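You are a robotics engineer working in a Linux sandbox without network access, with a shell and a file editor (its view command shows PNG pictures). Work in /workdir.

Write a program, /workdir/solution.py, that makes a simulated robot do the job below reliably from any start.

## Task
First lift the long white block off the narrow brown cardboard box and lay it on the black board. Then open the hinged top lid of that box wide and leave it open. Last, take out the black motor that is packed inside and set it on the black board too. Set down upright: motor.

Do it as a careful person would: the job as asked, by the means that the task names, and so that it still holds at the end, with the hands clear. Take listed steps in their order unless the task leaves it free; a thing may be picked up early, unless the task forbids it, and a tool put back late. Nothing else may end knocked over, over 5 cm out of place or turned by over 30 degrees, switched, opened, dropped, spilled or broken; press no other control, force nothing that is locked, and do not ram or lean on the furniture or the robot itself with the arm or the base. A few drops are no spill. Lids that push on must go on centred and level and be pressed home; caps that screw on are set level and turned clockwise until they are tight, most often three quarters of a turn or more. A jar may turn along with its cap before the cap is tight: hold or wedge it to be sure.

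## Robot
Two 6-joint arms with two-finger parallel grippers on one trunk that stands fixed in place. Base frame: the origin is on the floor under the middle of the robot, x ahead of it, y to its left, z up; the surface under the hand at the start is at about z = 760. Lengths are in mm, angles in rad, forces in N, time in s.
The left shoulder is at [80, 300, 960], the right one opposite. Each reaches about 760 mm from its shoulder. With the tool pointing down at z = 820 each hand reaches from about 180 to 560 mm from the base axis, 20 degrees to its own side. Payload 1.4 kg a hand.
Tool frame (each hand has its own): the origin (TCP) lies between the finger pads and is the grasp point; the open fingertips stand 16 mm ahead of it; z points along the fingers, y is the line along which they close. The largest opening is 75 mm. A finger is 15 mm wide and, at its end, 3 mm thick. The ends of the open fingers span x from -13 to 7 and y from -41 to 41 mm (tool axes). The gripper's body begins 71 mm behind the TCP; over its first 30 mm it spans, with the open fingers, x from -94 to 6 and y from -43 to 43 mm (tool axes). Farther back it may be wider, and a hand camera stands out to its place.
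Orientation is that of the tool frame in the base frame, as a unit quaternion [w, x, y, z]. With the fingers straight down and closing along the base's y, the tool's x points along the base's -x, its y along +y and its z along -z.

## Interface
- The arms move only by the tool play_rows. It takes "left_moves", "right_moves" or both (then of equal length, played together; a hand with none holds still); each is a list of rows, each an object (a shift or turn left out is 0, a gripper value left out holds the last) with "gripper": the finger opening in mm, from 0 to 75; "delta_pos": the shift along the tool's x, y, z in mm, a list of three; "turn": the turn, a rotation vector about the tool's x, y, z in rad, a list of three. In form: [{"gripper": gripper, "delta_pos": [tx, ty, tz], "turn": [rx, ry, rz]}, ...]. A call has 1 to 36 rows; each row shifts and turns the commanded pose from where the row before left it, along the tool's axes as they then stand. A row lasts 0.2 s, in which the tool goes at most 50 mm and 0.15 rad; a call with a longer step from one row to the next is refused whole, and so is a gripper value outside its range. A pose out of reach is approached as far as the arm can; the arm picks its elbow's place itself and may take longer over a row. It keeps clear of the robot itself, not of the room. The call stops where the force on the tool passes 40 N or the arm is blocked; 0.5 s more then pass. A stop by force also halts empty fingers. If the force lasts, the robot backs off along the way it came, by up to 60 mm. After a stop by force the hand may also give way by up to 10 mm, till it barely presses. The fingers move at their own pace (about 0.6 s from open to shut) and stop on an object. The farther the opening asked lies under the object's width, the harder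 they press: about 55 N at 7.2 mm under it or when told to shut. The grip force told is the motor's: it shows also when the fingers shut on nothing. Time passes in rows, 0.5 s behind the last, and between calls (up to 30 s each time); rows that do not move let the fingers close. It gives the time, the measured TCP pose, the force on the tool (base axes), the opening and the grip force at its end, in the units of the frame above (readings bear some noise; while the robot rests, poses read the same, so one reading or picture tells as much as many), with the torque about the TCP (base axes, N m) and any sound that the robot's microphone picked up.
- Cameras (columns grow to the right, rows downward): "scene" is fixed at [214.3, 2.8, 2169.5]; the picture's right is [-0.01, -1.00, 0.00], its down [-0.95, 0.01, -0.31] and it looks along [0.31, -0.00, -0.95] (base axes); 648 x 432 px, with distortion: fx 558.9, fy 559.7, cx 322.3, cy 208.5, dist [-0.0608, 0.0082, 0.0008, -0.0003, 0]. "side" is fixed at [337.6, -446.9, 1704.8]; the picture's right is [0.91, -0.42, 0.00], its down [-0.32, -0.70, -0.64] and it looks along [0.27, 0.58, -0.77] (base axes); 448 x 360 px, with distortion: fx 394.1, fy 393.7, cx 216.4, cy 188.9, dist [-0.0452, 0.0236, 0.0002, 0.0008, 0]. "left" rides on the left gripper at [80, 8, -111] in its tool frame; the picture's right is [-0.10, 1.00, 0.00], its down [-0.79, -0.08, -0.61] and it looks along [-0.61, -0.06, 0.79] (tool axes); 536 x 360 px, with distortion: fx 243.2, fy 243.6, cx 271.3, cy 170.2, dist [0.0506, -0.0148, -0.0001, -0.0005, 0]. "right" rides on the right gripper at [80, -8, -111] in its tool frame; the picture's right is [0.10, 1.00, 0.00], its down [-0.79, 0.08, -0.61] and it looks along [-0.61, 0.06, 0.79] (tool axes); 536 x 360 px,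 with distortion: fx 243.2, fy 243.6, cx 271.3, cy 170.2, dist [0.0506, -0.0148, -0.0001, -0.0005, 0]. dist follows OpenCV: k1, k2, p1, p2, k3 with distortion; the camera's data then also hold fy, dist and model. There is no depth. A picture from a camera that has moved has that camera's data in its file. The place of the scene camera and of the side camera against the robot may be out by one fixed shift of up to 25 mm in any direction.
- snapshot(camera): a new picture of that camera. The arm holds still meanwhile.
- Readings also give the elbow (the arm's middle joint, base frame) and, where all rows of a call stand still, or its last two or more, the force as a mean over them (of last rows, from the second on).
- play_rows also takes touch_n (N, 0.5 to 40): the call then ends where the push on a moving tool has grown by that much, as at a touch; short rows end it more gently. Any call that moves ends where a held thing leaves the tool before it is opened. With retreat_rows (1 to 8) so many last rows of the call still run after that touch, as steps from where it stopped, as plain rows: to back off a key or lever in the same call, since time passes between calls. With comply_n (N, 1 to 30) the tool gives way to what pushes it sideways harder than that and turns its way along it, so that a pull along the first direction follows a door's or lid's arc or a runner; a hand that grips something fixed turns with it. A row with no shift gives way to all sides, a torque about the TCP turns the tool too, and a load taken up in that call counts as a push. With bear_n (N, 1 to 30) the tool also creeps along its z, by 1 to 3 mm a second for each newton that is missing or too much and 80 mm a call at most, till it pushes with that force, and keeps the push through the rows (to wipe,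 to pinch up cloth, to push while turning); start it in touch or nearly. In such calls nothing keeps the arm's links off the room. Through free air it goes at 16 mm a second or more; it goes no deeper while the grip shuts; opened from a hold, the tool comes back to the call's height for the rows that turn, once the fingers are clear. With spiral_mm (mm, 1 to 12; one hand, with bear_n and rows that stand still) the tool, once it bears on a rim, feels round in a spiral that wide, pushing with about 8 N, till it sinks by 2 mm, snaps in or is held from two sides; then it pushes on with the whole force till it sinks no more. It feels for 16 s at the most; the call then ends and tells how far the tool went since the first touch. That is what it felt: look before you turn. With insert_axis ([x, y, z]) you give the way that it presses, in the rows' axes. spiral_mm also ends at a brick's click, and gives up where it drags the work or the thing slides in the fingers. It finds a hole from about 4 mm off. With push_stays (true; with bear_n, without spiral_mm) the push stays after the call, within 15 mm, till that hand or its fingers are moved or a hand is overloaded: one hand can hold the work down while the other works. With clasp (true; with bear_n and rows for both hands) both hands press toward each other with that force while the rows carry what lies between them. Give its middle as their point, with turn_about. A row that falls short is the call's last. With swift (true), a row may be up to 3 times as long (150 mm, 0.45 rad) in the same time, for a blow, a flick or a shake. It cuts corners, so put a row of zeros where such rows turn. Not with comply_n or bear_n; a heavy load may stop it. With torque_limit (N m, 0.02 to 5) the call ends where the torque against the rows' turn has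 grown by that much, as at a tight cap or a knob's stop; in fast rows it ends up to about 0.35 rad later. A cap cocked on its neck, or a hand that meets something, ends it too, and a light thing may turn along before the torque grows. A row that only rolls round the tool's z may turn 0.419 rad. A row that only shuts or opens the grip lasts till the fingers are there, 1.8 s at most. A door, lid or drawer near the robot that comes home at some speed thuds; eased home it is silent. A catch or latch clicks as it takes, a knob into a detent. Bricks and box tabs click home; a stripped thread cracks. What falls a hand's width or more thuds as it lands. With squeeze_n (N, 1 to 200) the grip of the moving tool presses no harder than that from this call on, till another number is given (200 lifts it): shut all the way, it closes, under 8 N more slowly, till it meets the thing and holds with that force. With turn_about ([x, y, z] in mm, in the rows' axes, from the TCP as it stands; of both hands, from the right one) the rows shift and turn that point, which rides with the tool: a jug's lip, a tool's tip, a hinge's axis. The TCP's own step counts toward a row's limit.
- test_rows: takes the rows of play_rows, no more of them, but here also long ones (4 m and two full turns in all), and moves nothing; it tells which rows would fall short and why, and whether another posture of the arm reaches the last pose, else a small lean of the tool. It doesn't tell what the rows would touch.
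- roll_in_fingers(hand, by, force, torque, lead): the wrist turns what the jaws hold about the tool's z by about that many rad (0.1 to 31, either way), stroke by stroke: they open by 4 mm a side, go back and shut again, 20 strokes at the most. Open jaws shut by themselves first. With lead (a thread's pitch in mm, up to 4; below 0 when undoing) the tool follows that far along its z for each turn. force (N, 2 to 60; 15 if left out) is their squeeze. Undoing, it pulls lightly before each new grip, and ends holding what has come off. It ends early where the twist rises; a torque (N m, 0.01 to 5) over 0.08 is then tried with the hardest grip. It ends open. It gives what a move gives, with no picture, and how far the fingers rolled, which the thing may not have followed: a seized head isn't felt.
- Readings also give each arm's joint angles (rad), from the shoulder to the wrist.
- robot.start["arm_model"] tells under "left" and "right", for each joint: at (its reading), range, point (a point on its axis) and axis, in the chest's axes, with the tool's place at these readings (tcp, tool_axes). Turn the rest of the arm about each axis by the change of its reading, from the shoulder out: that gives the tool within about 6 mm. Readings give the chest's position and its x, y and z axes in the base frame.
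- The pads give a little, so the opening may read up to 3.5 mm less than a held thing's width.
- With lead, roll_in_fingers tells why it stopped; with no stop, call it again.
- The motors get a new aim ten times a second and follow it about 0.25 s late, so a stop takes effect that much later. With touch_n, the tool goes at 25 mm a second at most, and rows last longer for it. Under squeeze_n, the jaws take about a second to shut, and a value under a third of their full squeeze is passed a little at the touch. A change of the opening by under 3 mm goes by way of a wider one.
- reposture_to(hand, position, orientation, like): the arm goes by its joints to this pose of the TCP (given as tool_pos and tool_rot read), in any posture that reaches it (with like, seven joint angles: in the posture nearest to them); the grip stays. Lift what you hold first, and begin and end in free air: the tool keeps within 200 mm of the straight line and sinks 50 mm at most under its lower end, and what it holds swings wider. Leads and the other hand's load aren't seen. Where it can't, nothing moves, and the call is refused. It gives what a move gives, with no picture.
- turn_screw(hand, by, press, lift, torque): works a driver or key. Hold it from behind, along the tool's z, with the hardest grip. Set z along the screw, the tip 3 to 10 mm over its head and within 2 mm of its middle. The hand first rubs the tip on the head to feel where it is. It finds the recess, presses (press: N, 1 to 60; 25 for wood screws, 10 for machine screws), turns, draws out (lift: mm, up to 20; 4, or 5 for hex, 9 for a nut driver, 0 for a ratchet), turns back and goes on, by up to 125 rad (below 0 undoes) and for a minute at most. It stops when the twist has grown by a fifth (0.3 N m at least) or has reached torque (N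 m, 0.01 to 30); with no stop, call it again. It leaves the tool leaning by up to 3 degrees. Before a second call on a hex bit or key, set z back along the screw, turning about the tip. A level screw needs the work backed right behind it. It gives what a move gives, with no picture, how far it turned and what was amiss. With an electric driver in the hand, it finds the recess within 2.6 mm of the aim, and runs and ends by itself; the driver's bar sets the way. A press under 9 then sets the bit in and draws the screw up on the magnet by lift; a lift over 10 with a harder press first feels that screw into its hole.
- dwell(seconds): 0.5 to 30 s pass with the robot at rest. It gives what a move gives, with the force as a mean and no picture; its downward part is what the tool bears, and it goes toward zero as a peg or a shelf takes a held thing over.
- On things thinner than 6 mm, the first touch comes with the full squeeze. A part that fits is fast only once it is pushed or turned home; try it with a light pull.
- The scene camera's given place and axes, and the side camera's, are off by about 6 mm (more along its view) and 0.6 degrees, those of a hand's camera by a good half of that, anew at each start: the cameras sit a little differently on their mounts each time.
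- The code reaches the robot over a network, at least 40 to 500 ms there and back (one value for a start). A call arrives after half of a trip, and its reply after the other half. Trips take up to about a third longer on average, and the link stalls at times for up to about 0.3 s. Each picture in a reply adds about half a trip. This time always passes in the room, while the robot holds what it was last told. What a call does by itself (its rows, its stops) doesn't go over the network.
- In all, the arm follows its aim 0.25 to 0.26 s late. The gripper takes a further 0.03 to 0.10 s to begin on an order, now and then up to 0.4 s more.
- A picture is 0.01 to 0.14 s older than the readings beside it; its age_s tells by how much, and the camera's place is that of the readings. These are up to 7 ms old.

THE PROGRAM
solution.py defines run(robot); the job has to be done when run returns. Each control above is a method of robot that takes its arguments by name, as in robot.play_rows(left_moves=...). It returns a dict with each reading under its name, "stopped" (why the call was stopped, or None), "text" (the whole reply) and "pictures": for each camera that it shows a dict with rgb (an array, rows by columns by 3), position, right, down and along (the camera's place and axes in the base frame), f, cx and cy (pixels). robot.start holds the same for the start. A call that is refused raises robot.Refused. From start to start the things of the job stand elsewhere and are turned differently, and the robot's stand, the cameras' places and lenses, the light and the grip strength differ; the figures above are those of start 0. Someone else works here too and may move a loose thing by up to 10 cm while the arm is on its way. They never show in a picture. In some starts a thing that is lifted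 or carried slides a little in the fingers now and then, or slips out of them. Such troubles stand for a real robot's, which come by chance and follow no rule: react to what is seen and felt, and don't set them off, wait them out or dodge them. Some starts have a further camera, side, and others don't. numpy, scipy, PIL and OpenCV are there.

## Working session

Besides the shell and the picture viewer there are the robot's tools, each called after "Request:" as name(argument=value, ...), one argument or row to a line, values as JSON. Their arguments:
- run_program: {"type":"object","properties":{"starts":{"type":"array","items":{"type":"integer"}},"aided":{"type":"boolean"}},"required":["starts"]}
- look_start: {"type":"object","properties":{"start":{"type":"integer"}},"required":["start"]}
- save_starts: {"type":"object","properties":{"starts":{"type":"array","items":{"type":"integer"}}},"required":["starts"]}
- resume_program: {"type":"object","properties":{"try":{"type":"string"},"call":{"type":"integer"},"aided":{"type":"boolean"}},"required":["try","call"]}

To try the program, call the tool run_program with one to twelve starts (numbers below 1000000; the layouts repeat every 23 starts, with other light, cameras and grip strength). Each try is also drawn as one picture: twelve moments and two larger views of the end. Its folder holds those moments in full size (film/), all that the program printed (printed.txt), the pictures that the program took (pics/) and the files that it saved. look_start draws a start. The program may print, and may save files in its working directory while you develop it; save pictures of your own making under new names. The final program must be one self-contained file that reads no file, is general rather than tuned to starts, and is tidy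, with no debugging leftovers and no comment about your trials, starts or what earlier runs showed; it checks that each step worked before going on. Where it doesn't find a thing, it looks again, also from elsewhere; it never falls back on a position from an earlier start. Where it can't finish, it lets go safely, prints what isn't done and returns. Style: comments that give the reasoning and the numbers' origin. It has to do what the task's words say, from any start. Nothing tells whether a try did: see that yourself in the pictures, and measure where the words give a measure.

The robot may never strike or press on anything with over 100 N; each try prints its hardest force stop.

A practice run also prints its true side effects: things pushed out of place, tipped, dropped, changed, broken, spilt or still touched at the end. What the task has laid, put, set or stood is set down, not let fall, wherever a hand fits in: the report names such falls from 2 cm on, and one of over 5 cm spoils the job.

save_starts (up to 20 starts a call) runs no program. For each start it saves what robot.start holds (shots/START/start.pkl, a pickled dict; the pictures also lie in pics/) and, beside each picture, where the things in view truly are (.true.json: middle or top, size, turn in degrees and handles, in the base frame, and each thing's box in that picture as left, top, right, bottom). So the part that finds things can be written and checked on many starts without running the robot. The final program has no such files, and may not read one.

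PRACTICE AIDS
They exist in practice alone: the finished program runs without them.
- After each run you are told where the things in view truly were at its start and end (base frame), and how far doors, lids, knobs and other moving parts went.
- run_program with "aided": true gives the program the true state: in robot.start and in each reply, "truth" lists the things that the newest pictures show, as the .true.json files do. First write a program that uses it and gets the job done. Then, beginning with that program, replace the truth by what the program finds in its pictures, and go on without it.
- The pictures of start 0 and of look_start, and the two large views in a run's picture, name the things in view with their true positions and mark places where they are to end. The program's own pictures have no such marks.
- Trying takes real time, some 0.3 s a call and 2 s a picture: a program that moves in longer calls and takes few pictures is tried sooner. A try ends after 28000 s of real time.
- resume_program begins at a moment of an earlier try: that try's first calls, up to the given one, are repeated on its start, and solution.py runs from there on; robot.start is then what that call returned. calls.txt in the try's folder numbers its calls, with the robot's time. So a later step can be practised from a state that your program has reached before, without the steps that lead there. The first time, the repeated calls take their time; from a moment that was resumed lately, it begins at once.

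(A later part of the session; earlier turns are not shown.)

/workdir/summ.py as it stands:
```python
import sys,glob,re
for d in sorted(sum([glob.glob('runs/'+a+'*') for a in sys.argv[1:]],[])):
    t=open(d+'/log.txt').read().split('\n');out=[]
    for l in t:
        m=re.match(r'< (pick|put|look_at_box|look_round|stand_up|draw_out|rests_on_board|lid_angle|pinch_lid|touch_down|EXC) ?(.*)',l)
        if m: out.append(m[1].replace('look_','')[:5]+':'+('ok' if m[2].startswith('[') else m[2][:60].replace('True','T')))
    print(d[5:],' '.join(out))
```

Request:
run_program(
  starts=[90,1001,1076,1047,1065,1059,1021,1063,1017,1018,1088,1095],
)

```text
start 90: the program ran to its end; ended at 427 s after 379 calls; force stops 0; side effects: none; picture: runs/041_start90/film.png
truly, at the start (base frame, mm): white block middle [613.0, 160.0, 883.0]; black board middle [493.0, -116.0, 769.0], turned -98.0 degrees; cardboard box lid middle [588.0, 160.0, 874.0], turned to -0.0 degrees (shut 0.0, open 150.0); yellow sticky flag middle [524.0, -318.0, 760.0], turned 138.0 degrees; flat usb plug middle [466.0, 456.0, 764.0], turned -5.0 degrees; small screwdriver middle [563.0, -394.0, 767.0], turned -53.0 degrees; yellow sticky flag middle [460.0, -105.0, 779.0], turned 172.0 degrees; yellow sticky flag middle [397.0, -81.0, 777.0], turned 79.0 degrees; usb lead middle [616.0, 304.0, 764.0]; cardboard box middle [591.0, 160.0, 816.0], turned 90.0 degrees; eraser middle [450.0, -520.0, 766.0], turned -110.0 degrees; data plug middle [562.0, 456.0, 764.0], turned 30.0 degrees; driver bit middle [629.0, -398.0, 763.0], turned -88.0 degrees; sticky note pad middle [610.0, -439.0, 769.0], turned -70.0 degrees; yellow pencil middle [664.0, -426.0, 764.0], turned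 -92.0 degrees; data lead middle [717.0, 243.0, 766.0]
truly, at the end (base frame, mm): white block middle [446.0, 17.0, 785.0]; black board middle [493.0, -116.0, 769.0], turned -98.0 degrees; cardboard box lid middle [763.0, 163.0, 937.0], turned to 141.6 degrees (shut 0.0, open 150.0); long stepper motor middle [614.0, -12.0, 811.0], turned 92.0 degrees; eraser middle [450.0, -520.0, 766.0], turned -110.0 degrees; flat usb plug middle [466.0, 456.0, 764.0], turned -5.0 degrees; marker pen middle [460.0, -650.0, 769.0], turned -78.0 degrees; cardboard box middle [585.0, 162.0, 816.0], turned 90.0 degrees; usb lead middle [616.0, 304.0, 764.0]; data plug middle [562.0, 456.0, 764.0], turned 30.0 degrees; yellow sticky flag middle [524.0, -318.0, 760.0], turned 138.0 degrees; small screwdriver middle [563.0, -394.0, 767.0], turned -53.0 degrees; sticky note pad middle [610.0, -439.0, 769.0], turned -70.0 degrees; driver bit middle [629.0, -398.0, 763.0], turned -88.0 degrees; yellow jar lid middle [711.0, -494.0, 844.0], turned -90.0 degrees; yellow pencil middle [664.0, -426.0, 764.0], turned -92.0 degrees
truly, parts that move: cardboard box lid turns from 0 (shut) to 150 (open) degrees: -0 at the start, -0 to 141.6 on the way, 141.6 at the end; jog button slides from 0 (shut) to 3 (open) mm: -0 at the start, -0 to -0 on the way, -0 at the end; red stop knob slides from 0 (shut) to 7 (open) mm: 0 at the start, 0 to 0 on the way, 0 at the end; self test button slides from 0 (shut) to 2 (open) mm: -0 at the start, -0 to -0 on the way, -0 at the end; home button slides from 0 (shut) to 2 (open) mm: -0 at the start, -0 to -0 on the way, -0 at the end; control box power switch turns from -9 (shut) to 9 (open) degrees: 9 at the start, 9 to 9 on the way, 9 at the end; clear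 button slides from 0 (shut) to 2 (open) mm: -0 at the start, -0 to -0 on the way, -0 at the end
Not done: the motor upright on the board (the motor could not be set on the board).

start 1001: the program ran to its end; ended at 205 s after 146 calls; force stops 0; side effects: none; picture: runs/041_start1001/film.png
truly, at the start (base frame, mm): white block middle [613.0, 160.0, 883.0]; black board middle [487.0, -99.0, 768.0], turned 87.0 degrees; cardboard box lid middle [588.0, 160.0, 874.0], turned to -0.0 degrees (shut 0.0, open 150.0); yellow sticky flag middle [524.0, -318.0, 760.0], turned 138.0 degrees; flat usb plug middle [466.0, 456.0, 764.0], turned -5.0 degrees; small screwdriver middle [563.0, -394.0, 767.0], turned -53.0 degrees; eraser middle [450.0, -520.0, 766.0], turned -110.0 degrees; usb lead middle [616.0, 304.0, 764.0]; cardboard box middle [591.0, 160.0, 816.0], turned 90.0 degrees; yellow sticky flag middle [521.0, -108.0, 779.0], turned -3.0 degrees; data plug middle [562.0, 456.0, 764.0], turned 30.0 degrees; driver bit middle [629.0, -398.0, 763.0], turned -88.0 degrees; sticky note pad middle [610.0, -439.0, 769.0], turned -70.0 degrees; yellow sticky flag middle [585.0, -126.0, 777.0], turned -96.0 degrees; yellow pencil middle [664.0, -426.0, 764.0], turned -92.0 degrees; data lead middle [717.0, 243.0, 766.0]
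truly, at the end (base frame, mm): white block middle [437.0, -11.0, 785.0]; black board middle [487.0, -99.0, 768.0], turned 86.0 degrees; cardboard box lid middle [761.0, 160.0, 939.0], turned to 139.9 degrees (shut 0.0, open 150.0); long stepper motor middle [431.0, -95.0, 810.0], turned 89.0 degrees; eraser middle [450.0, -520.0, 766.0], turned -110.0 degrees; flat usb plug middle [466.0, 456.0, 764.0], turned -5.0 degrees; marker pen middle [460.0, -650.0, 769.0], turned -78.0 degrees; cardboard box middle [586.0, 160.0, 816.0], turned 90.0 degrees; usb lead middle [616.0, 304.0, 764.0]; data plug middle [562.0, 456.0, 764.0], turned 30.0 degrees; yellow sticky flag middle [524.0, -318.0, 760.0], turned 138.0 degrees; sticky note pad middle [610.0, -439.0, 769.0], turned -70.0 degrees; small screwdriver middle [563.0, -394.0, 767.0], turned -53.0 degrees; driver bit middle [629.0, -398.0, 763.0], turned -88.0 degrees; sponge middle [470.0, -820.0, 776.0]; yellow jar lid middle [711.0, -494.0, 844.0], turned -90.0 degrees
truly, parts that move: cardboard box lid turns from 0 (shut) to 150 (open) degrees: -0 at the start, -0 to 139.9 on the way, 139.9 at the end; jog button slides from 0 (shut) to 3 (open) mm: -0 at the start, -0 to -0 on the way, -0 at the end; red stop knob slides from 0 (shut) to 7 (open) mm: 0 at the start, 0 to 0 on the way, 0 at the end; control box power switch turns from -9 (shut) to 9 (open) degrees: 9 at the start, 9 to 9 on the way, 9 at the end; self test button slides from 0 (shut) to 2 (open) mm: -0 at the start, -0 to -0 on the way, -0 at the end; home button slides from 0 (shut) to 2 (open) mm: -0 at the start, -0 to -0 on the way, -0 at the end; clear button slides from 0 (shut) to 2 (open) mm: -0 at the start, -0 to -0 on the way,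 -0 at the end

start 1076: the program ran to its end; ended at 157 s after 145 calls; force stops 0; side effects: none; picture: runs/041_start1076/film.png
truly, at the start (base frame, mm): white block middle [564.0, 228.0, 883.0]; black board middle [473.0, -71.0, 768.0], turned 175.0 degrees; cardboard box lid middle [588.0, 210.0, 874.0], turned to -0.0 degrees (shut 0.0, open 150.0); yellow sticky flag middle [524.0, -268.0, 760.0], turned 138.0 degrees; eraser middle [450.0, -470.0, 766.0], turned -110.0 degrees; small screwdriver middle [563.0, -344.0, 767.0], turned -53.0 degrees; cardboard box middle [591.0, 210.0, 816.0], turned 90.0 degrees; flat usb plug middle [466.0, 506.0, 764.0], turned -5.0 degrees; usb lead middle [616.0, 354.0, 764.0]; sticky note pad middle [610.0, -389.0, 769.0], turned -70.0 degrees; driver bit middle [629.0, -348.0, 763.0], turned -88.0 degrees; data plug middle [562.0, 506.0, 764.0], turned 30.0 degrees; yellow pencil middle [664.0, -376.0, 764.0], turned -92.0 degrees; yellow sticky flag middle [483.0, -37.0, 779.0], turned 86.0 degrees; yellow sticky flag middle [502.0, 27.0, 777.0], turned -7.0 degrees; marker pen middle [460.0, -600.0, 769.0], turned -78.0 degrees
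truly, at the end (base frame, mm): white block middle [403.0, 32.0, 785.0]; black board middle [473.0, -71.0, 768.0], turned 175.0 degrees; cardboard box lid middle [769.0, 210.0, 936.0], turned to 142.5 degrees (shut 0.0, open 150.0); long stepper motor middle [431.0, -45.0, 810.0], turned 88.0 degrees; eraser middle [450.0, -470.0, 766.0], turned -110.0 degrees; marker pen middle [460.0, -600.0, 769.0], turned -78.0 degrees; cardboard box middle [591.0, 210.0, 816.0], turned 90.0 degrees; flat usb plug middle [466.0, 506.0, 764.0], turned -5.0 degrees; usb lead middle [616.0, 354.0, 764.0]; data plug middle [562.0, 506.0, 764.0], turned 30.0 degrees; yellow sticky flag middle [502.0, 27.0, 777.0], turned -7.0 degrees; sponge middle [470.0, -770.0, 776.0]; sticky note pad middle [610.0, -389.0, 769.0], turned -70.0 degrees; yellow sticky flag middle [483.0, -37.0, 779.0], turned 86.0 degrees; small screwdriver middle [563.0, -344.0, 767.0], turned -53.0 degrees; yellow sticky flag middle [524.0, -268.0, 760.0], turned 138.0 degrees
truly, parts that move: cardboard box lid turns from 0 (shut) to 150 (open) degrees: -0 at the start, -0 to 142.5 on the way, 142.5 at the end; jog button slides from 0 (shut) to 3 (open) mm: -0 at the start, -0 to -0 on the way, -0 at the end; red stop knob slides from 0 (shut) to 7 (open) mm: 0 at the start, 0 to 0 on the way, 0 at the end; self test button slides from 0 (shut) to 2 (open) mm: -0 at the start, -0 to -0 on the way, -0 at the end; home button slides from 0 (shut) to 2 (open) mm: -0 at the start, -0 to -0 on the way, -0 at the end; clear button slides from 0 (shut) to 2 (open) mm: -0 at the start, -0 to -0 on the way, -0 at the end; control box power switch turns from -9 (shut) to 9 (open) degrees: 9 at the start, 9 to 9 on the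 way, 9 at the end

start 1047: the program ran to its end; ended at 171 s after 152 calls; force stops 0; side effects: none; picture: runs/041_start1047/film.png
truly, at the start (base frame, mm): white block middle [613.0, 160.0, 883.0]; black board middle [487.0, -99.0, 768.0], turned 87.0 degrees; cardboard box lid middle [588.0, 160.0, 874.0], turned to -0.0 degrees (shut 0.0, open 150.0); yellow sticky flag middle [524.0, -318.0, 760.0], turned 138.0 degrees; flat usb plug middle [466.0, 456.0, 764.0], turned -5.0 degrees; small screwdriver middle [563.0, -394.0, 767.0], turned -53.0 degrees; eraser middle [450.0, -520.0, 766.0], turned -110.0 degrees; usb lead middle [616.0, 304.0, 764.0]; cardboard box middle [591.0, 160.0, 816.0], turned 90.0 degrees; yellow sticky flag middle [521.0, -108.0, 779.0], turned -3.0 degrees; data plug middle [562.0, 456.0, 764.0], turned 30.0 degrees; driver bit middle [629.0, -398.0, 763.0], turned -88.0 degrees; sticky note pad middle [610.0, -439.0, 769.0], turned -70.0 degrees; yellow sticky flag middle [585.0, -126.0, 777.0], turned -96.0 degrees; yellow pencil middle [664.0, -426.0, 764.0], turned -92.0 degrees; data lead middle [717.0, 243.0, 766.0]
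truly, at the end (base frame, mm): white block middle [436.0, -16.0, 785.0]; black board middle [487.0, -99.0, 768.0], turned 86.0 degrees; cardboard box lid middle [760.0, 161.0, 938.0], turned to 140.9 degrees (shut 0.0, open 150.0); long stepper motor middle [571.0, 31.0, 810.0], turned 89.0 degrees; eraser middle [450.0, -520.0, 766.0], turned -110.0 degrees; flat usb plug middle [466.0, 456.0, 764.0], turned -5.0 degrees; marker pen middle [460.0, -650.0, 769.0], turned -78.0 degrees; cardboard box middle [584.0, 160.0, 816.0], turned 90.0 degrees; data plug middle [562.0, 456.0, 764.0], turned 30.0 degrees; usb lead middle [616.0, 304.0, 764.0]; yellow sticky flag middle [524.0, -318.0, 760.0], turned 138.0 degrees; sticky note pad middle [610.0, -439.0, 769.0], turned -70.0 degrees; small screwdriver middle [563.0, -394.0, 767.0], turned -53.0 degrees; driver bit middle [629.0, -398.0, 763.0], turned -88.0 degrees; sponge middle [470.0, -820.0, 776.0]; yellow jar lid middle [711.0, -494.0, 844.0], turned -90.0 degrees
truly, parts that move: cardboard box lid turns from 0 (shut) to 150 (open) degrees: -0 at the start, -0 to 140.9 on the way, 140.9 at the end; jog button slides from 0 (shut) to 3 (open) mm: -0 at the start, -0 to -0 on the way, -0 at the end; red stop knob slides from 0 (shut) to 7 (open) mm: 0 at the start, 0 to 0 on the way, 0 at the end; control box power switch turns from -9 (shut) to 9 (open) degrees: 9 at the start, 9 to 9 on the way, 9 at the end; self test button slides from 0 (shut) to 2 (open) mm: -0 at the start, -0 to -0 on the way, -0 at the end; home button slides from 0 (shut) to 2 (open) mm: -0 at the start, -0 to -0 on the way, -0 at the end; clear button slides from 0 (shut) to 2 (open) mm: -0 at the start, -0 to -0 on the way, -0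 at the end

start 1065: the program ran to its end; ended at 207 s after 130 calls; force stops 0; side effects: none; picture: runs/041_start1065/film.png
truly, at the start (base frame, mm): white block middle [606.0, 141.0, 883.0]; black board middle [545.0, -146.0, 769.0], turned 91.0 degrees; cardboard box lid middle [588.0, 160.0, 874.0], turned to -0.0 degrees (shut 0.0, open 150.0); yellow sticky flag middle [524.0, -318.0, 760.0], turned 138.0 degrees; flat usb plug middle [466.0, 456.0, 764.0], turned -5.0 degrees; small screwdriver middle [563.0, -394.0, 767.0], turned -53.0 degrees; usb lead middle [616.0, 304.0, 764.0]; cardboard box middle [591.0, 160.0, 816.0], turned 90.0 degrees; data plug middle [562.0, 456.0, 764.0], turned 30.0 degrees; eraser middle [450.0, -520.0, 766.0], turned -110.0 degrees; yellow sticky flag middle [580.0, -151.0, 779.0], turned 1.0 degrees; driver bit middle [629.0, -398.0, 763.0], turned -88.0 degrees; sticky note pad middle [610.0, -439.0, 769.0], turned -70.0 degrees; yellow sticky flag middle [645.0, -165.0, 777.0], turned -92.0 degrees; yellow pencil middle [664.0, -426.0, 764.0], turned -92.0 degrees; data lead middle [717.0, 243.0, 766.0]
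truly, at the end (base frame, mm): white block middle [495.0, -110.0, 785.0]; black board middle [545.0, -146.0, 769.0], turned 91.0 degrees; cardboard box lid middle [769.0, 160.0, 936.0], turned to 142.2 degrees (shut 0.0, open 150.0); long stepper motor middle [537.0, -4.0, 811.0], turned 90.0 degrees; eraser middle [450.0, -520.0, 766.0], turned -110.0 degrees; flat usb plug middle [466.0, 456.0, 764.0], turned -5.0 degrees; marker pen middle [460.0, -650.0, 769.0], turned -78.0 degrees; cardboard box middle [591.0, 160.0, 816.0], turned 90.0 degrees; data plug middle [562.0, 456.0, 764.0], turned 30.0 degrees; usb lead middle [616.0, 304.0, 764.0]; sticky note pad middle [610.0, -439.0, 769.0], turned -70.0 degrees; small screwdriver middle [563.0, -394.0, 767.0], turned -53.0 degrees; driver bit middle [629.0, -398.0, 763.0], turned -88.0 degrees; sponge middle [470.0, -820.0, 776.0]; yellow jar lid middle [711.0, -494.0, 844.0], turned -90.0 degrees; data lead middle [717.0, 243.0, 766.0]
truly, parts that move: cardboard box lid turns from 0 (shut) to 150 (open) degrees: -0 at the start, -0 to 142.2 on the way, 142.2 at the end; jog button slides from 0 (shut) to 3 (open) mm: -0 at the start, -0 to -0 on the way, -0 at the end; red stop knob slides from 0 (shut) to 7 (open) mm: 0 at the start, 0 to 0 on the way, 0 at the end; control box power switch turns from -9 (shut) to 9 (open) degrees: 9 at the start, 9 to 9 on the way, 9 at the end; self test button slides from 0 (shut) to 2 (open) mm: -0 at the start, -0 to -0 on the way, -0 at the end; home button slides from 0 (shut) to 2 (open) mm: -0 at the start, -0 to -0 on the way, -0 at the end; clear button slides from 0 (shut) to 2 (open) mm: -0 at the start, -0 to -0 on the way, -0 at the end

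start 1059: the program ran to its end; ended at 435 s after 264 calls; force stops 0; side effects: boxed motor tipped; boxed motor was dropped, not set down; long stepper motor was let fall 14 cm into its place; picture: runs/041_start1059/film.png
truly, at the start (base frame, mm): white block middle [613.0, 160.0, 883.0]; black board middle [492.0, -98.0, 768.0], turned -96.0 degrees; cardboard box lid middle [588.0, 160.0, 874.0], turned to -0.0 degrees (shut 0.0, open 150.0); yellow sticky flag middle [524.0, -318.0, 760.0], turned 138.0 degrees; flat usb plug middle [466.0, 456.0, 764.0], turned -5.0 degrees; small screwdriver middle [563.0, -394.0, 767.0], turned -53.0 degrees; yellow sticky flag middle [459.0, -87.0, 779.0], turned 174.0 degrees; usb lead middle [616.0, 304.0, 764.0]; cardboard box middle [591.0, 160.0, 816.0], turned 90.0 degrees; data plug middle [562.0, 456.0, 764.0], turned 30.0 degrees; eraser middle [450.0, -520.0, 766.0], turned -110.0 degrees; yellow sticky flag middle [395.0, -66.0, 777.0], turned 81.0 degrees; driver bit middle [629.0, -398.0, 763.0], turned -88.0 degrees; sticky note pad middle [610.0, -439.0, 769.0], turned -70.0 degrees; yellow pencil middle [664.0, -426.0, 764.0], turned -92.0 degrees; data lead middle [717.0, 243.0, 766.0]
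truly, at the end (base frame, mm): white block middle [457.0, 25.0, 785.0]; black board middle [492.0, -98.0, 768.0], turned -96.0 degrees; cardboard box lid middle [766.0, 160.0, 935.0], turned to 143.2 degrees (shut 0.0, open 150.0); long stepper motor middle [556.0, -54.0, 798.0], turned 2.0 degrees; eraser middle [450.0, -520.0, 766.0], turned -110.0 degrees; flat usb plug middle [466.0, 456.0, 764.0], turned -5.0 degrees; marker pen middle [460.0, -650.0, 769.0], turned -78.0 degrees; cardboard box middle [587.0, 160.0, 816.0], turned 90.0 degrees; usb lead middle [616.0, 304.0, 764.0]; data plug middle [562.0, 456.0, 764.0], turned 30.0 degrees; yellow sticky flag middle [524.0, -318.0, 760.0], turned 138.0 degrees; small screwdriver middle [563.0, -394.0, 767.0], turned -53.0 degrees; sticky note pad middle [610.0, -439.0, 769.0], turned -70.0 degrees; driver bit middle [629.0, -398.0, 763.0], turned -88.0 degrees; yellow jar lid middle [711.0, -494.0, 844.0], turned -90.0 degrees; yellow pencil middle [664.0, -426.0, 764.0], turned -92.0 degrees
truly, parts that move: cardboard box lid turns from 0 (shut) to 150 (open) degrees: -0 at the start, -0 to 143.2 on the way, 143.2 at the end; jog button slides from 0 (shut) to 3 (open) mm: -0 at the start, -0 to -0 on the way, -0 at the end; red stop knob slides from 0 (shut) to 7 (open) mm: 0 at the start, 0 to 0 on the way, 0 at the end; self test button slides from 0 (shut) to 2 (open) mm: -0 at the start, -0 to -0 on the way, -0 at the end; home button slides from 0 (shut) to 2 (open) mm: -0 at the start, -0 to -0 on the way, -0 at the end; control box power switch turns from -9 (shut) to 9 (open) degrees: 9 at the start, 9 to 9 on the way, 9 at the end; clear button slides from 0 (shut) to 2 (open) mm: -0 at the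 start, -0 to -0 on the way, -0 at the end
Not done: the motor upright on the board (the motor could not be set on the board).

start 1021: the program ran to its end; ended at 163 s after 146 calls; force stops 0; side effects: none; picture: runs/041_start1021/film.png
truly, at the start (base frame, mm): white block middle [568.0, 152.0, 883.0]; black board middle [584.0, -76.0, 768.0], turned -92.0 degrees; cardboard box lid middle [588.0, 160.0, 874.0], turned to -0.0 degrees (shut 0.0, open 150.0); yellow sticky flag middle [524.0, -318.0, 760.0], turned 138.0 degrees; flat usb plug middle [466.0, 456.0, 764.0], turned -5.0 degrees; small screwdriver middle [563.0, -394.0, 767.0], turned -53.0 degrees; usb lead middle [616.0, 304.0, 764.0]; cardboard box middle [591.0, 160.0, 816.0], turned 90.0 degrees; eraser middle [450.0, -520.0, 766.0], turned -110.0 degrees; data plug middle [562.0, 456.0, 764.0], turned 30.0 degrees; driver bit middle [629.0, -398.0, 763.0], turned -88.0 degrees; sticky note pad middle [610.0, -439.0, 769.0], turned -70.0 degrees; yellow sticky flag middle [485.0, -52.0, 777.0], turned 85.0 degrees; yellow sticky flag middle [549.0, -69.0, 779.0], turned 178.0 degrees; yellow pencil middle [664.0, -426.0, 764.0], turned -92.0 degrees; data lead middle [717.0, 243.0, 766.0]
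truly, at the end (base frame, mm): white block middle [518.0, -11.0, 785.0]; black board middle [584.0, -77.0, 768.0], turned -92.0 degrees; cardboard box lid middle [771.0, 160.0, 925.0], turned to 150.0 degrees (shut 0.0, open 150.0); long stepper motor middle [573.0, 49.0, 810.0], turned 90.0 degrees; eraser middle [450.0, -520.0, 766.0], turned -110.0 degrees; flat usb plug middle [466.0, 456.0, 764.0], turned -5.0 degrees; marker pen middle [460.0, -650.0, 769.0], turned -78.0 degrees; cardboard box middle [586.0, 161.0, 816.0], turned 90.0 degrees; data plug middle [562.0, 456.0, 764.0], turned 30.0 degrees; usb lead middle [616.0, 304.0, 764.0]; yellow sticky flag middle [524.0, -318.0, 760.0], turned 138.0 degrees; sticky note pad middle [610.0, -439.0, 769.0], turned -70.0 degrees; small screwdriver middle [563.0, -394.0, 767.0], turned -53.0 degrees; driver bit middle [629.0, -398.0, 763.0], turned -88.0 degrees; sponge middle [470.0, -820.0, 776.0]; yellow jar lid middle [711.0, -494.0, 844.0], turned -90.0 degrees
truly, parts that move: cardboard box lid turns from 0 (shut) to 150 (open) degrees: -0 at the start, -0 to 150 on the way, 150 at the end; jog button slides from 0 (shut) to 3 (open) mm: -0 at the start, -0 to -0 on the way, -0 at the end; red stop knob slides from 0 (shut) to 7 (open) mm: 0 at the start, 0 to 0 on the way, 0 at the end; control box power switch turns from -9 (shut) to 9 (open) degrees: 9 at the start, 9 to 9 on the way, 9 at the end; self test button slides from 0 (shut) to 2 (open) mm: -0 at the start, -0 to -0 on the way, -0 at the end; home button slides from 0 (shut) to 2 (open) mm: -0 at the start, -0 to -0 on the way, -0 at the end; clear button slides from 0 (shut) to 2 (open) mm: -0 at the start, -0 to -0 on the way, -0 at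 the end

start 1063: the program ran to its end; ended at 203 s after 168 calls; force stops 0; side effects: none; picture: runs/041_start1063/film.png
truly, at the start (base frame, mm): white block middle [582.0, 208.0, 883.0]; black board middle [584.0, -26.0, 768.0], turned -92.0 degrees; cardboard box lid middle [588.0, 210.0, 874.0], turned to -0.0 degrees (shut 0.0, open 150.0); yellow sticky flag middle [524.0, -268.0, 760.0], turned 138.0 degrees; eraser middle [450.0, -470.0, 766.0], turned -110.0 degrees; small screwdriver middle [563.0, -344.0, 767.0], turned -53.0 degrees; cardboard box middle [591.0, 210.0, 816.0], turned 90.0 degrees; flat usb plug middle [466.0, 506.0, 764.0], turned -5.0 degrees; usb lead middle [616.0, 354.0, 764.0]; sticky note pad middle [610.0, -389.0, 769.0], turned -70.0 degrees; driver bit middle [629.0, -348.0, 763.0], turned -88.0 degrees; data plug middle [562.0, 506.0, 764.0], turned 30.0 degrees; yellow pencil middle [664.0, -376.0, 764.0], turned -92.0 degrees; yellow sticky flag middle [485.0, -2.0, 777.0], turned 85.0 degrees; marker pen middle [460.0, -600.0, 769.0], turned -78.0 degrees; yellow sticky flag middle [549.0, -19.0, 779.0], turned 178.0 degrees
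truly, at the end (base frame, mm): white block middle [518.0, -74.0, 785.0]; black board middle [584.0, -27.0, 768.0], turned -92.0 degrees; cardboard box lid middle [765.0, 211.0, 934.0], turned to 143.6 degrees (shut 0.0, open 150.0); long stepper motor middle [581.0, 92.0, 810.0], turned 89.0 degrees; eraser middle [450.0, -470.0, 766.0], turned -110.0 degrees; marker pen middle [460.0, -600.0, 769.0], turned -78.0 degrees; cardboard box middle [585.0, 212.0, 816.0], turned 90.0 degrees; usb lead middle [616.0, 354.0, 764.0]; data plug middle [562.0, 506.0, 764.0], turned 30.0 degrees; sticky note pad middle [610.0, -389.0, 769.0], turned -70.0 degrees; sponge middle [470.0, -770.0, 776.0]; yellow sticky flag middle [485.0, -2.0, 777.0], turned 85.0 degrees; small screwdriver middle [563.0, -344.0, 767.0], turned -53.0 degrees; yellow sticky flag middle [524.0, -268.0, 760.0], turned 138.0 degrees; aa battery middle [650.0, -598.0, 767.0], turned 0.0 degrees; driver bit middle [629.0, -348.0, 763.0], turned -88.0 degrees
truly, parts that move: cardboard box lid turns from 0 (shut) to 150 (open) degrees: -0 at the start, -0 to 143.6 on the way, 143.6 at the end; jog button slides from 0 (shut) to 3 (open) mm: -0 at the start, -0 to -0 on the way, -0 at the end; red stop knob slides from 0 (shut) to 7 (open) mm: 0 at the start, 0 to 0 on the way, 0 at the end; self test button slides from 0 (shut) to 2 (open) mm: -0 at the start, -0 to -0 on the way, -0 at the end; home button slides from 0 (shut) to 2 (open) mm: -0 at the start, -0 to -0 on the way, -0 at the end; clear button slides from 0 (shut) to 2 (open) mm: -0 at the start, -0 to -0 on the way, -0 at the end; control box power switch turns from -9 (shut) to 9 (open) degrees: 9 at the start, 9 to 9 on the way, 9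 at the end

start 1017: the program ran to its end; ended at 209 s after 150 calls; force stops 0; side effects: none; picture: runs/041_start1017/film.png
truly, at the start (base frame, mm): white block middle [582.0, 208.0, 883.0]; black board middle [584.0, -26.0, 768.0], turned -92.0 degrees; cardboard box lid middle [588.0, 210.0, 874.0], turned to -0.0 degrees (shut 0.0, open 150.0); yellow sticky flag middle [524.0, -268.0, 760.0], turned 138.0 degrees; eraser middle [450.0, -470.0, 766.0], turned -110.0 degrees; small screwdriver middle [563.0, -344.0, 767.0], turned -53.0 degrees; cardboard box middle [591.0, 210.0, 816.0], turned 90.0 degrees; flat usb plug middle [466.0, 506.0, 764.0], turned -5.0 degrees; usb lead middle [616.0, 354.0, 764.0]; sticky note pad middle [610.0, -389.0, 769.0], turned -70.0 degrees; driver bit middle [629.0, -348.0, 763.0], turned -88.0 degrees; data plug middle [562.0, 506.0, 764.0], turned 30.0 degrees; yellow sticky flag middle [485.0, -2.0, 777.0], turned 85.0 degrees; marker pen middle [460.0, -600.0, 769.0], turned -78.0 degrees; yellow sticky flag middle [549.0, -19.0, 779.0], turned 178.0 degrees; data lead middle [717.0, 293.0, 766.0]
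truly, at the end (base frame, mm): white block middle [584.0, 5.0, 785.0]; black board middle [584.0, -27.0, 768.0], turned -92.0 degrees; cardboard box lid middle [772.0, 209.0, 928.0], turned to 148.1 degrees (shut 0.0, open 150.0); long stepper motor middle [582.0, 92.0, 810.0], turned 89.0 degrees; eraser middle [450.0, -470.0, 766.0], turned -110.0 degrees; marker pen middle [460.0, -600.0, 769.0], turned -78.0 degrees; cardboard box middle [588.0, 210.0, 816.0], turned 90.0 degrees; flat usb plug middle [466.0, 506.0, 764.0], turned -5.0 degrees; usb lead middle [616.0, 354.0, 764.0]; data plug middle [562.0, 506.0, 764.0], turned 30.0 degrees; sticky note pad middle [610.0, -389.0, 769.0], turned -70.0 degrees; sponge middle [470.0, -770.0, 776.0]; yellow sticky flag middle [485.0, -2.0, 777.0], turned 85.0 degrees; small screwdriver middle [563.0, -344.0, 767.0], turned -53.0 degrees; yellow sticky flag middle [524.0, -268.0, 760.0], turned 138.0 degrees; aa battery middle [650.0, -598.0, 767.0], turned 0.0 degrees
truly, parts that move: cardboard box lid turns from 0 (shut) to 150 (open) degrees: -0 at the start, -0 to 148.1 on the way, 148.1 at the end; jog button slides from 0 (shut) to 3 (open) mm: -0 at the start, -0 to -0 on the way, -0 at the end; red stop knob slides from 0 (shut) to 7 (open) mm: 0 at the start, 0 to 0 on the way, 0 at the end; self test button slides from 0 (shut) to 2 (open) mm: -0 at the start, -0 to -0 on the way, -0 at the end; home button slides from 0 (shut) to 2 (open) mm: -0 at the start, -0 to -0 on the way, -0 at the end; clear button slides from 0 (shut) to 2 (open) mm: -0 at the start, -0 to -0 on the way, -0 at the end; control box power switch turns from -9 (shut) to 9 (open) degrees: 9 at the start, 9 to 9 on the way, 9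 at the end

start 1018: the program ran to its end; ended at 147 s after 125 calls; force stops 0; side effects: none; picture: runs/041_start1018/film.png
truly, at the start (base frame, mm): white block middle [603.0, 141.0, 883.0]; black board middle [506.0, -157.0, 769.0], turned 7.0 degrees; cardboard box lid middle [588.0, 160.0, 874.0], turned to -0.0 degrees (shut 0.0, open 150.0); yellow sticky flag middle [498.0, -258.0, 777.0], turned -175.0 degrees; yellow sticky flag middle [524.0, -318.0, 760.0], turned 138.0 degrees; yellow sticky flag middle [506.0, -192.0, 779.0], turned -82.0 degrees; flat usb plug middle [466.0, 456.0, 764.0], turned -5.0 degrees; small screwdriver middle [563.0, -394.0, 767.0], turned -53.0 degrees; usb lead middle [616.0, 304.0, 764.0]; cardboard box middle [591.0, 160.0, 816.0], turned 90.0 degrees; eraser middle [450.0, -520.0, 766.0], turned -110.0 degrees; data plug middle [562.0, 456.0, 764.0], turned 30.0 degrees; driver bit middle [629.0, -398.0, 763.0], turned -88.0 degrees; sticky note pad middle [610.0, -439.0, 769.0], turned -70.0 degrees; yellow pencil middle [664.0, -426.0, 764.0], turned -92.0 degrees; data lead middle [717.0, 243.0, 766.0]
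truly, at the end (base frame, mm): white block middle [420.0, -142.0, 785.0]; black board middle [506.0, -157.0, 769.0], turned 7.0 degrees; cardboard box lid middle [764.0, 158.0, 936.0], turned to 142.4 degrees (shut 0.0, open 150.0); long stepper motor middle [479.0, -76.0, 811.0], turned 90.0 degrees; eraser middle [450.0, -520.0, 766.0], turned -110.0 degrees; marker pen middle [460.0, -650.0, 769.0], turned -78.0 degrees; cardboard box middle [586.0, 159.0, 816.0], turned 90.0 degrees; usb lead middle [616.0, 304.0, 764.0]; data plug middle [562.0, 456.0, 764.0], turned 30.0 degrees; yellow sticky flag middle [524.0, -318.0, 760.0], turned 138.0 degrees; sticky note pad middle [610.0, -439.0, 769.0], turned -70.0 degrees; small screwdriver middle [563.0, -394.0, 767.0], turned -53.0 degrees; yellow sticky flag middle [498.0, -258.0, 777.0], turned -175.0 degrees; driver bit middle [629.0, -398.0, 763.0], turned -88.0 degrees; sponge middle [470.0, -820.0, 776.0]; data lead middle [717.0, 243.0, 766.0]
truly, parts that move: cardboard box lid turns from 0 (shut) to 150 (open) degrees: -0 at the start, -0 to 142.4 on the way, 142.4 at the end; jog button slides from 0 (shut) to 3 (open) mm: -0 at the start, -0 to -0 on the way, -0 at the end; red stop knob slides from 0 (shut) to 7 (open) mm: 0 at the start, 0 to 0 on the way, 0 at the end; control box power switch turns from -9 (shut) to 9 (open) degrees: 9 at the start, 9 to 9 on the way, 9 at the end; self test button slides from 0 (shut) to 2 (open) mm: -0 at the start, -0 to -0 on the way, -0 at the end; home button slides from 0 (shut) to 2 (open) mm: -0 at the start, -0 to -0 on the way, -0 at the end; clear button slides from 0 (shut) to 2 (open) mm: -0 at the start, -0 to -0 on the way, -0 at the end

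start 1088: the program ran to its end; ended at 157 s after 137 calls; force stops 0; side effects: none; picture: runs/041_start1088/film.png
truly, at the start (base frame, mm): white block middle [606.0, 141.0, 883.0]; black board middle [545.0, -146.0, 769.0], turned 91.0 degrees; cardboard box lid middle [588.0, 160.0, 874.0], turned to -0.0 degrees (shut 0.0, open 150.0); yellow sticky flag middle [524.0, -318.0, 760.0], turned 138.0 degrees; flat usb plug middle [466.0, 456.0, 764.0], turned -5.0 degrees; small screwdriver middle [563.0, -394.0, 767.0], turned -53.0 degrees; usb lead middle [616.0, 304.0, 764.0]; cardboard box middle [591.0, 160.0, 816.0], turned 90.0 degrees; eraser middle [450.0, -520.0, 766.0], turned -110.0 degrees; data plug middle [562.0, 456.0, 764.0], turned 30.0 degrees; yellow sticky flag middle [580.0, -151.0, 779.0], turned 1.0 degrees; driver bit middle [629.0, -398.0, 763.0], turned -88.0 degrees; sticky note pad middle [610.0, -439.0, 769.0], turned -70.0 degrees; yellow sticky flag middle [645.0, -165.0, 777.0], turned -92.0 degrees; yellow pencil middle [664.0, -426.0, 764.0], turned -92.0 degrees; data lead middle [717.0, 243.0, 766.0]
truly, at the end (base frame, mm): white block middle [491.0, -98.0, 785.0]; black board middle [545.0, -146.0, 769.0], turned 91.0 degrees; cardboard box lid middle [768.0, 159.0, 935.0], turned to 142.9 degrees (shut 0.0, open 150.0); long stepper motor middle [545.0, -19.0, 811.0], turned 86.0 degrees; eraser middle [450.0, -520.0, 766.0], turned -110.0 degrees; flat usb plug middle [466.0, 456.0, 764.0], turned -5.0 degrees; marker pen middle [460.0, -650.0, 769.0], turned -78.0 degrees; cardboard box middle [589.0, 160.0, 816.0], turned 90.0 degrees; data plug middle [562.0, 456.0, 764.0],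 turned 30.0 degrees; usb lead middle [616.0, 304.0, 764.0]; sticky note pad middle [610.0, -439.0, 769.0], turned -70.0 degrees; small screwdriver middle [563.0, -394.0, 767.0], turned -53.0 degrees; driver bit middle [629.0, -398.0, 763.0], turned -88.0 degrees; sponge middle [470.0, -820.0, 776.0]; yellow jar lid middle [711.0, -494.0, 844.0], turned -90.0 degrees; data lead middle [717.0, 243.0, 766.0]
truly, parts that move: cardboard box lid turns from 0 (shut) to 150 (open) degrees: -0 at the start, -0 to 142.9 on the way, 142.9 at the end; jog button slides from 0 (shut) to 3 (open) mm: -0 at the start, -0 to -0 on the way, -0 at the end; red stop knob slides from 0 (shut) to 7 (open) mm: 0 at the start, 0 to 0 on the way, 0 at the end; control box power switch turns from -9 (shut) to 9 (open) degrees: 9 at the start, 9 to 9 on the way, 9 at the end; self test button slides from 0 (shut) to 2 (open) mm: -0 at the start, -0 to -0 on the way, -0 at the end; home button slides from 0 (shut) to 2 (open) mm: -0 at the start, -0 to -0 on the way, -0 at the end; clear button slides from 0 (shut) to 2 (open) mm: -0 at the start, -0 to -0 on the way, -0 at the end

start 1095: the program ran to its end; ended at 169 s after 155 calls; force stops 0; side effects: none; picture: runs/041_start1095/film.png
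truly, at the start (base frame, mm): white block middle [590.0, 160.0, 883.0]; black board middle [453.0, -123.0, 768.0], turned 177.0 degrees; cardboard box lid middle [588.0, 160.0, 874.0], turned to -0.0 degrees (shut 0.0, open 150.0); yellow sticky flag middle [524.0, -318.0, 760.0], turned 138.0 degrees; flat usb plug middle [466.0, 456.0, 764.0], turned -5.0 degrees; small screwdriver middle [563.0, -394.0, 767.0], turned -53.0 degrees; yellow sticky flag middle [462.0, -89.0, 779.0], turned 88.0 degrees; usb lead middle [616.0, 304.0, 764.0]; cardboard box middle [591.0, 160.0, 816.0], turned 90.0 degrees; eraser middle [450.0, -520.0, 766.0], turned -110.0 degrees; data plug middle [562.0, 456.0, 764.0], turned 30.0 degrees; driver bit middle [629.0, -398.0, 763.0], turned -88.0 degrees; sticky note pad middle [610.0, -439.0, 769.0], turned -70.0 degrees; yellow sticky flag middle [479.0, -24.0, 777.0], turned -5.0 degrees; yellow pencil middle [664.0, -426.0, 764.0], turned -92.0 degrees; data lead middle [717.0, 243.0, 766.0]
truly, at the end (base frame, mm): white block middle [369.0, -119.0, 785.0]; black board middle [453.0, -123.0, 768.0], turned 177.0 degrees; cardboard box lid middle [766.0, 159.0, 937.0], turned to 141.7 degrees (shut 0.0, open 150.0); long stepper motor middle [391.0, -36.0, 810.0], turned 81.0 degrees; eraser middle [450.0, -520.0, 766.0], turned -110.0 degrees; flat usb plug middle [466.0, 456.0, 764.0], turned -5.0 degrees; marker pen middle [460.0, -650.0, 769.0], turned -78.0 degrees; cardboard box middle [588.0, 155.0, 816.0], turned 91.0 degrees; usb lead middle [616.0, 304.0, 764.0]; data plug middle [562.0, 456.0, 764.0], turned 30.0 degrees; yellow sticky flag middle [524.0, -318.0, 760.0], turned 138.0 degrees; small screwdriver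 middle [563.0, -394.0, 767.0], turned -53.0 degrees; sticky note pad middle [610.0, -439.0, 769.0], turned -70.0 degrees; yellow sticky flag middle [479.0, -24.0, 777.0], turned -5.0 degrees; driver bit middle [629.0, -398.0, 763.0], turned -88.0 degrees; yellow jar lid middle [711.0, -494.0, 844.0], turned -90.0 degrees
truly, parts that move: cardboard box lid turns from 0 (shut) to 150 (open) degrees: -0 at the start, -0 to 141.7 on the way, 141.7 at the end; jog button slides from 0 (shut) to 3 (open) mm: -0 at the start, -0 to -0 on the way, -0 at the end; red stop knob slides from 0 (shut) to 7 (open) mm: 0 at the start, 0 to 0 on the way, 0 at the end; self test button slides from 0 (shut) to 2 (open) mm: -0 at the start, -0 to -0 on the way, -0 at the end; home button slides from 0 (shut) to 2 (open) mm: -0 at the start, -0 to -0 on the way, -0 at the end; control box power switch turns from -9 (shut) to 9 (open) degrees: 9 at the start, 9 to 9 on the way, 9 at the end; clear button slides from 0 (shut) to 2 (open) mm: -0 at the start, -0 to -0 on the way, -0 at the end
```

```bash
cd /workdir; cat tr.sh; python3 summ.py 041 | cut -c1-420; grep -n "transfer motor" runs/041_start1059/log.txt; awk '/> transfer motor/{f=1} f' runs/041_start1059/log.txt | grep -v "fit \['\(OPEN\|BOARD\)" | head -90 | cut -c1-150
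```

```text
#!/bin/bash
# tr.sh run pattern n : condensed log from the n-th occurrence of pattern
awk -v p="$2" -v k="$3" '$0~p{n++} n>=k' runs/$1/log.txt | grep -E "^[<>]|view|grip" | cut -c1-190 | sed 's/block \[[^|]*|//; s/board \[[^|]*|//; s/lid [0-9.]* |//; s/| box.*//' | grep -vE "^> (plan_grip|choose_spot|rests|look_at|gape|touch)"
041_start1001 at_bo:ok pick:T touch:T put:T round:ok rests:T lid_a:0 pinch:T lid_a:28 lid_a:135 at_bo:ok pick:T touch:T put:T round:ok rests:T round:ok rests:T lid_a:135
041_start1017 at_bo:ok pick:T touch:T put:T round:ok rests:T lid_a:0 pinch:T lid_a:28 lid_a:150 at_bo:ok pick:T touch:T put:T round:ok rests:T round:ok rests:T lid_a:145
041_start1018 at_bo:ok pick:T touch:T put:T round:ok rests:T lid_a:0 pinch:T lid_a:28 lid_a:140 at_bo:ok pick:T touch:T put:T round:ok rests:T round:ok rests:T lid_a:140
041_start1021 at_bo:ok pick:T touch:T put:T round:ok rests:T lid_a:0 pinch:T lid_a:28 lid_a:150 at_bo:ok pick:T touch:T put:T round:ok rests:T round:ok rests:T lid_a:150
041_start1047 at_bo:ok pick:T touch:T put:T round:ok rests:T lid_a:0 pinch:T lid_a:28 lid_a:140 at_bo:ok pick:T touch:T put:T round:ok rests:T round:ok rests:T lid_a:140
041_start1059 at_bo:ok pick:T touch:T put:T round:ok rests:T lid_a:0 pinch:T lid_a:28 lid_a:140 at_bo:ok pick:T put:False at_bo:None round:ok pick:False at_bo:None round:ok pick:False at_bo:None round:ok pick:False at_bo:None round:ok pick:False at_bo:None round:ok pick:False at_bo:None round:ok pick:False at_bo:None round:ok pick:False at_bo:None round:ok pick:False at_bo:None round:ok pick:False EXC:transfer Unfini
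041_start1063 at_bo:ok pick:T touch:T put:T round:ok rests:T lid_a:0 pinch:T lid_a:0 pinch:T lid_a:28 lid_a:140 at_bo:ok pick:T put:False at_bo:ok pick:T touch:T put:T round:ok rests:T round:ok rests:T lid_a:140
041_start1065 at_bo:ok pick:T touch:T put:T round:ok rests:T lid_a:0 pinch:T lid_a:28 lid_a:140 at_bo:ok pick:T touch:T put:T round:ok rests:T round:ok rests:T lid_a:140
041_start1076 at_bo:ok pick:T touch:T put:T round:ok rests:T lid_a:0 pinch:T lid_a:28 lid_a:140 at_bo:ok pick:T touch:T put:T round:ok rests:T round:ok rests:T lid_a:140
041_start1088 at_bo:ok pick:T touch:T put:T round:ok rests:T lid_a:0 pinch:T lid_a:28 lid_a:140 at_bo:ok pick:T touch:T put:T round:ok rests:T round:ok rests:T lid_a:140
041_start1095 at_bo:ok pick:T touch:T put:T round:ok rests:T lid_a:0 pinch:T lid_a:28 lid_a:140 at_bo:ok pick:T put:False at_bo:ok pick:T touch:T put:T round:ok rests:T round:ok rests:T lid_a:140
041_start90 at_bo:ok pick:T touch:T put:T round:ok rests:T lid_a:0 pinch:T lid_a:28 lid_a:140 at_bo:ok pick:T touch:T put:T round:ok rests:False pick:False at_bo:None round:ok pick:T touch:T put:T round:ok rests:False pick:False at_bo:None round:ok pick:False at_bo:None round:ok pick:False at_bo:None round:ok pick:False at_bo:None round:ok pick:False at_bo:None round:ok pick:False at_bo:None round:ok pick:False EXC:t
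187:> transfer motor
> transfer motor
> look_at_box motor
   t142 mv 1 tip [ 470.4  156.7 1001.8] aim [470.  156.6 999.9] lean 16 bend 41 F [ 3 -2  3] op 74.9  
  view 24 
     fit ['MOTOR_IN_BOX'] W [585.  157.4 767.1  90.6] [0. 0.] 1.00 40
< look_at_box [585.  157.4 767.1 -89.4] (42, 42, 67) 14
> plan_grip motor
< plan_grip [-0.  -4.  50.5] head 0 lean 32 roll 0 14.0
> pick motor 14.0
   t145 mv 4 tip [578.5 154.8 931.8] aim [581.  157.4 933. ] lean 31 bend 48 F [-8  2 -2] op 14.4  
   t146 mv 1 tip [582.1 157.8 912.9] aim [581.  157.4 912.8] lean 32 bend 52 F [-3  0  0] op 14.4  
  view 25 
     fit ['MOTOR_IN_BOX']  [586.9 158.3 767.4 -89. ] [-0. -0.] 1.00 30
   t148 mv 6 tip [582.9 158.5 845.6] aim [582.9 158.3 842.4] lean 32 bend 65 F [1 1 2] op 14.4  
  view 26 
     fit ['MOTOR_IN_BOX']  [586.2 157.1 768.9 -89.1] [ 0.1 -0.1] 0.97 40
   t150 mv 3 tip [583.1 158.2 828.3] aim [582.2 157.1 828.4] lean 32 bend 66 F [0 0 2] op 14.4  
   t151 mv 1 tip [583.4 158.  825.8] aim [583.1 158.2 825.3] lean 32 bend 66 F [ 0 -1  2] op 14.4  
   t152 mv 1 tip [583.3 158.4 822.9] aim [583.4 158.  822.8] lean 32 bend 67 F [0 0 3] op 14.3  
   t154 mv 1 tip [584.1 158.1 822.3] aim [583.3 158.4 820.5] lean 33 bend 67 F [0 0 2] op 14.3  
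   t154 mv 1 tip [585.  157.5 821.4] aim [584.1 158.1 820.3] lean 33 bend 67 F [2 0 2] op 14.3  
   t156 mv 1 tip [585.4 157.2 820.7] aim [585.  157.5 820. ] lean 33 bend 67 F [1 0 2] op 14.3  
   t157 mv 1 tip [585.6 157.3 819.4] aim [585.4 157.2 819.5] lean 33 bend 67 F [ 0 -1  2] op 14.3  
   t158 mv 1 tip [585.6 157.3 819.6] aim [585.6 157.3 821.4] lean 33 bend 67 F [-2 -1  2] op 14.3  
   t159 grip 1 tip [585.4 157.4 819.2] aim None lean 33 bend 67 F [-3  0  2] op 4.2  
< pick True
> put
> choose_spot motor
< choose_spot [571.9  13.6 784.8   0.7]
   t162 mv 12 tip [574.8 161.5 921.7] aim [585.4 157.1 954.9] lean 28 bend 45 F [-4  2 -5] op 4.2  
   t164 mv 3 tip [582.1 157.6 946.9] aim [585.4 157.1 954.9] lean 31 bend 43 F [10 -3 -3] op 4.2  
   t165 mv 3 tip [565.4  29.2 996.8] aim [552.3  31.  954.9] lean 39 bend 26 F [-10   6  -4] op 0.0  
< put False
   t167 grip 1 tip [565.3  27.5 997.3] aim None lean 39 bend 25 F [ 4 -3  2] op 13.8  
> look_at_box motor
   t169 mv 4 tip [471.4 153.5 989.2] aim [ 470.8  155.7 1001.6] lean 15 bend 42 F [ 4 -2  2] op 74.9  
  view 27 
     fit ['MOTOR_IN_BOX'] W [585.2 149.8 768.4   0.3] [-0. -0.] 0.25 40
   t171 mv 3 tip [534.9 156.5 933.8] aim [539.1 155.6 925.4] lean 17 bend 31 F [-5  3 -2] op 74.9  
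  view 28 
     fit ['MOTOR_IN_BOX'] W [545.9 154.7 767.1   0.2] [-0. -0.] 0.25 40
< look_at_box None
> look_round motor
   t174 mv 4 tip [481.2  47.2 920.5] aim [478.9  45.6 929.8] lean 21 bend 52 F [ 5 -4  2] op 74.9  
  view 29 
     fit ['MOTOR_TOP'] W [445.5 -71.6 781.1  85.1] [0. 0.] 0.35 40
     fit ['MOTOR_SIDE'] W [453.7 -38.5 782.   85.4] [-0. -0.] 0.28 40
     fit ['MOTOR_TOP'] W [545.8 -40.9 785.3  86.4] [-0.2 -0. ] 0.59 39
     fit ['MOTOR_SIDE'] W [551.2 -47.8 782.4  84.2] [-0.1 -0. ] 0.95 38
     fit ['MOTOR_TOP'] W [598.1 252.6 764.1  30.3] [ 0. -0.] 0.50 20
     fit ['MOTOR_SIDE'] W [602.1 257.4 763.8  30.5] [-0.  0.] 0.65 26
< look_round [551.2 -47.8 782.4 -95.8] (47, 42, 42) 20
> plan_grip motor
< plan_grip [35.5  0.  15. ] head -96 lean 38 roll 20 20.0
> pick motor 20.0
   t181 mv 14 tip [528.8 -67.2 946.4] aim [528.7 -68.3 933. ] lean 43 bend 36 F [ 5 -5  2] op 19.8  
   t182 mv 1 tip [534.6 -74.  908.9] aim [538.2 -75.7 912.1] lean 42 bend 34 F [ 2 -2  0] op 19.8  
  view 30 
     fit ['MOTOR_SIDE']  [549.5 -58.9 785.8 -98.8] [-0.1 -0. ] 0.40 20
   t185 mv 7 tip [550.2 -85.9 838.9] aim [547.6 -83.1 832.4] lean 43 bend 39 F [-1  1  3] op 19.8  
  view 31 
     fit ['MOTOR_SIDE']  [556.9 -48.1 787.4 -94.4] [-0.  -0.1] 0.30 40
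< pick False
   t187 grip 1 tip [550.2 -85.9 838.9] aim None lean 43 bend 39 F [0 0 2] op 19.8  
   t188 mv 3 tip [549.8 -85.9 866.6] aim [550.2 -85.9 873.9] lean 43 bend 33 F [-6  4 -2] op 19.8  
> look_at_box motor
   t190 mv 3 tip [531.4 -72.1 919.6] aim [531.  -71.1 933. ] lean 42 bend 33 F [-3  2 -3] op 19.8  
   t194 mv 17 tip [ 468.7  156.  1010.5] aim [470.8 157.3 999.1] lean 17 bend 42 F [-1  0 -1] op 74.9  
  view 32 
     fit ['MOTOR_IN_BOX'] W [584.1 153.3 767.7   0.1] [-0. -0.] 0.25 40
   t196 mv 3 tip [535.6 158.7 923.8] aim [538.  157.9 924.7] lean 16 bend 34 F [-10   3  -3] op 74.9  
  view 33 
     fit ['MOTOR_IN_BOX'] W [546.2 155.2 766.9   0.7] [-0. -0.] 0.25 40
< look_at_box None
> look_round motor
   t199 mv 4 tip [482.2  48.5 922.1] aim [479.3  46.1 929.6] lean 22 bend 52 F [ 8 -4  2] op 74.9  
  view 34 
     fit ['MOTOR_TOP'] W [448.3 -46.9 780.7  -5.1] [0. 0.] 0.38 40
     fit ['MOTOR_SIDE'] W [453.8 -38.9 781.9  85. ] [-0. -0.] 0.28 40
     fit ['MOTOR_TOP'] W [545.  -41.2 786.1  86.2] [-0.2 -0. ] 0.56 39
     fit ['MOTOR_SIDE'] W [550.5 -48.1 782.7  84.1] [-0.1 -0. ] 0.92 39
     fit ['MOTOR_TOP'] W [598.1 253.4 764.  -59.5] [ 0. -0.] 0.43 23
     fit ['MOTOR_SIDE'] W [602.8 257.  763.7  30.2] [-0.  0.] 0.67 24
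< look_round [550.5 -48.1 782.7 -95.9] (47, 42, 42) 20
> plan_grip motor
< plan_grip [35.5  0.  15. ] head -96 lean 38 roll 20 20.0
> pick motor 20.0
   t208 mv 14 tip [527.3 -66.9 942.3] aim [528.  -68.6 933. ] lean 43 bend 38 F [-10   6  -4] op 20.3  
   t209 mv 1 tip [536.9 -75.2 911.4] aim [537.5 -76.  911.9] lean 42 bend 32 F [ 4 -3  1] op 20.3  
  view 35 
```

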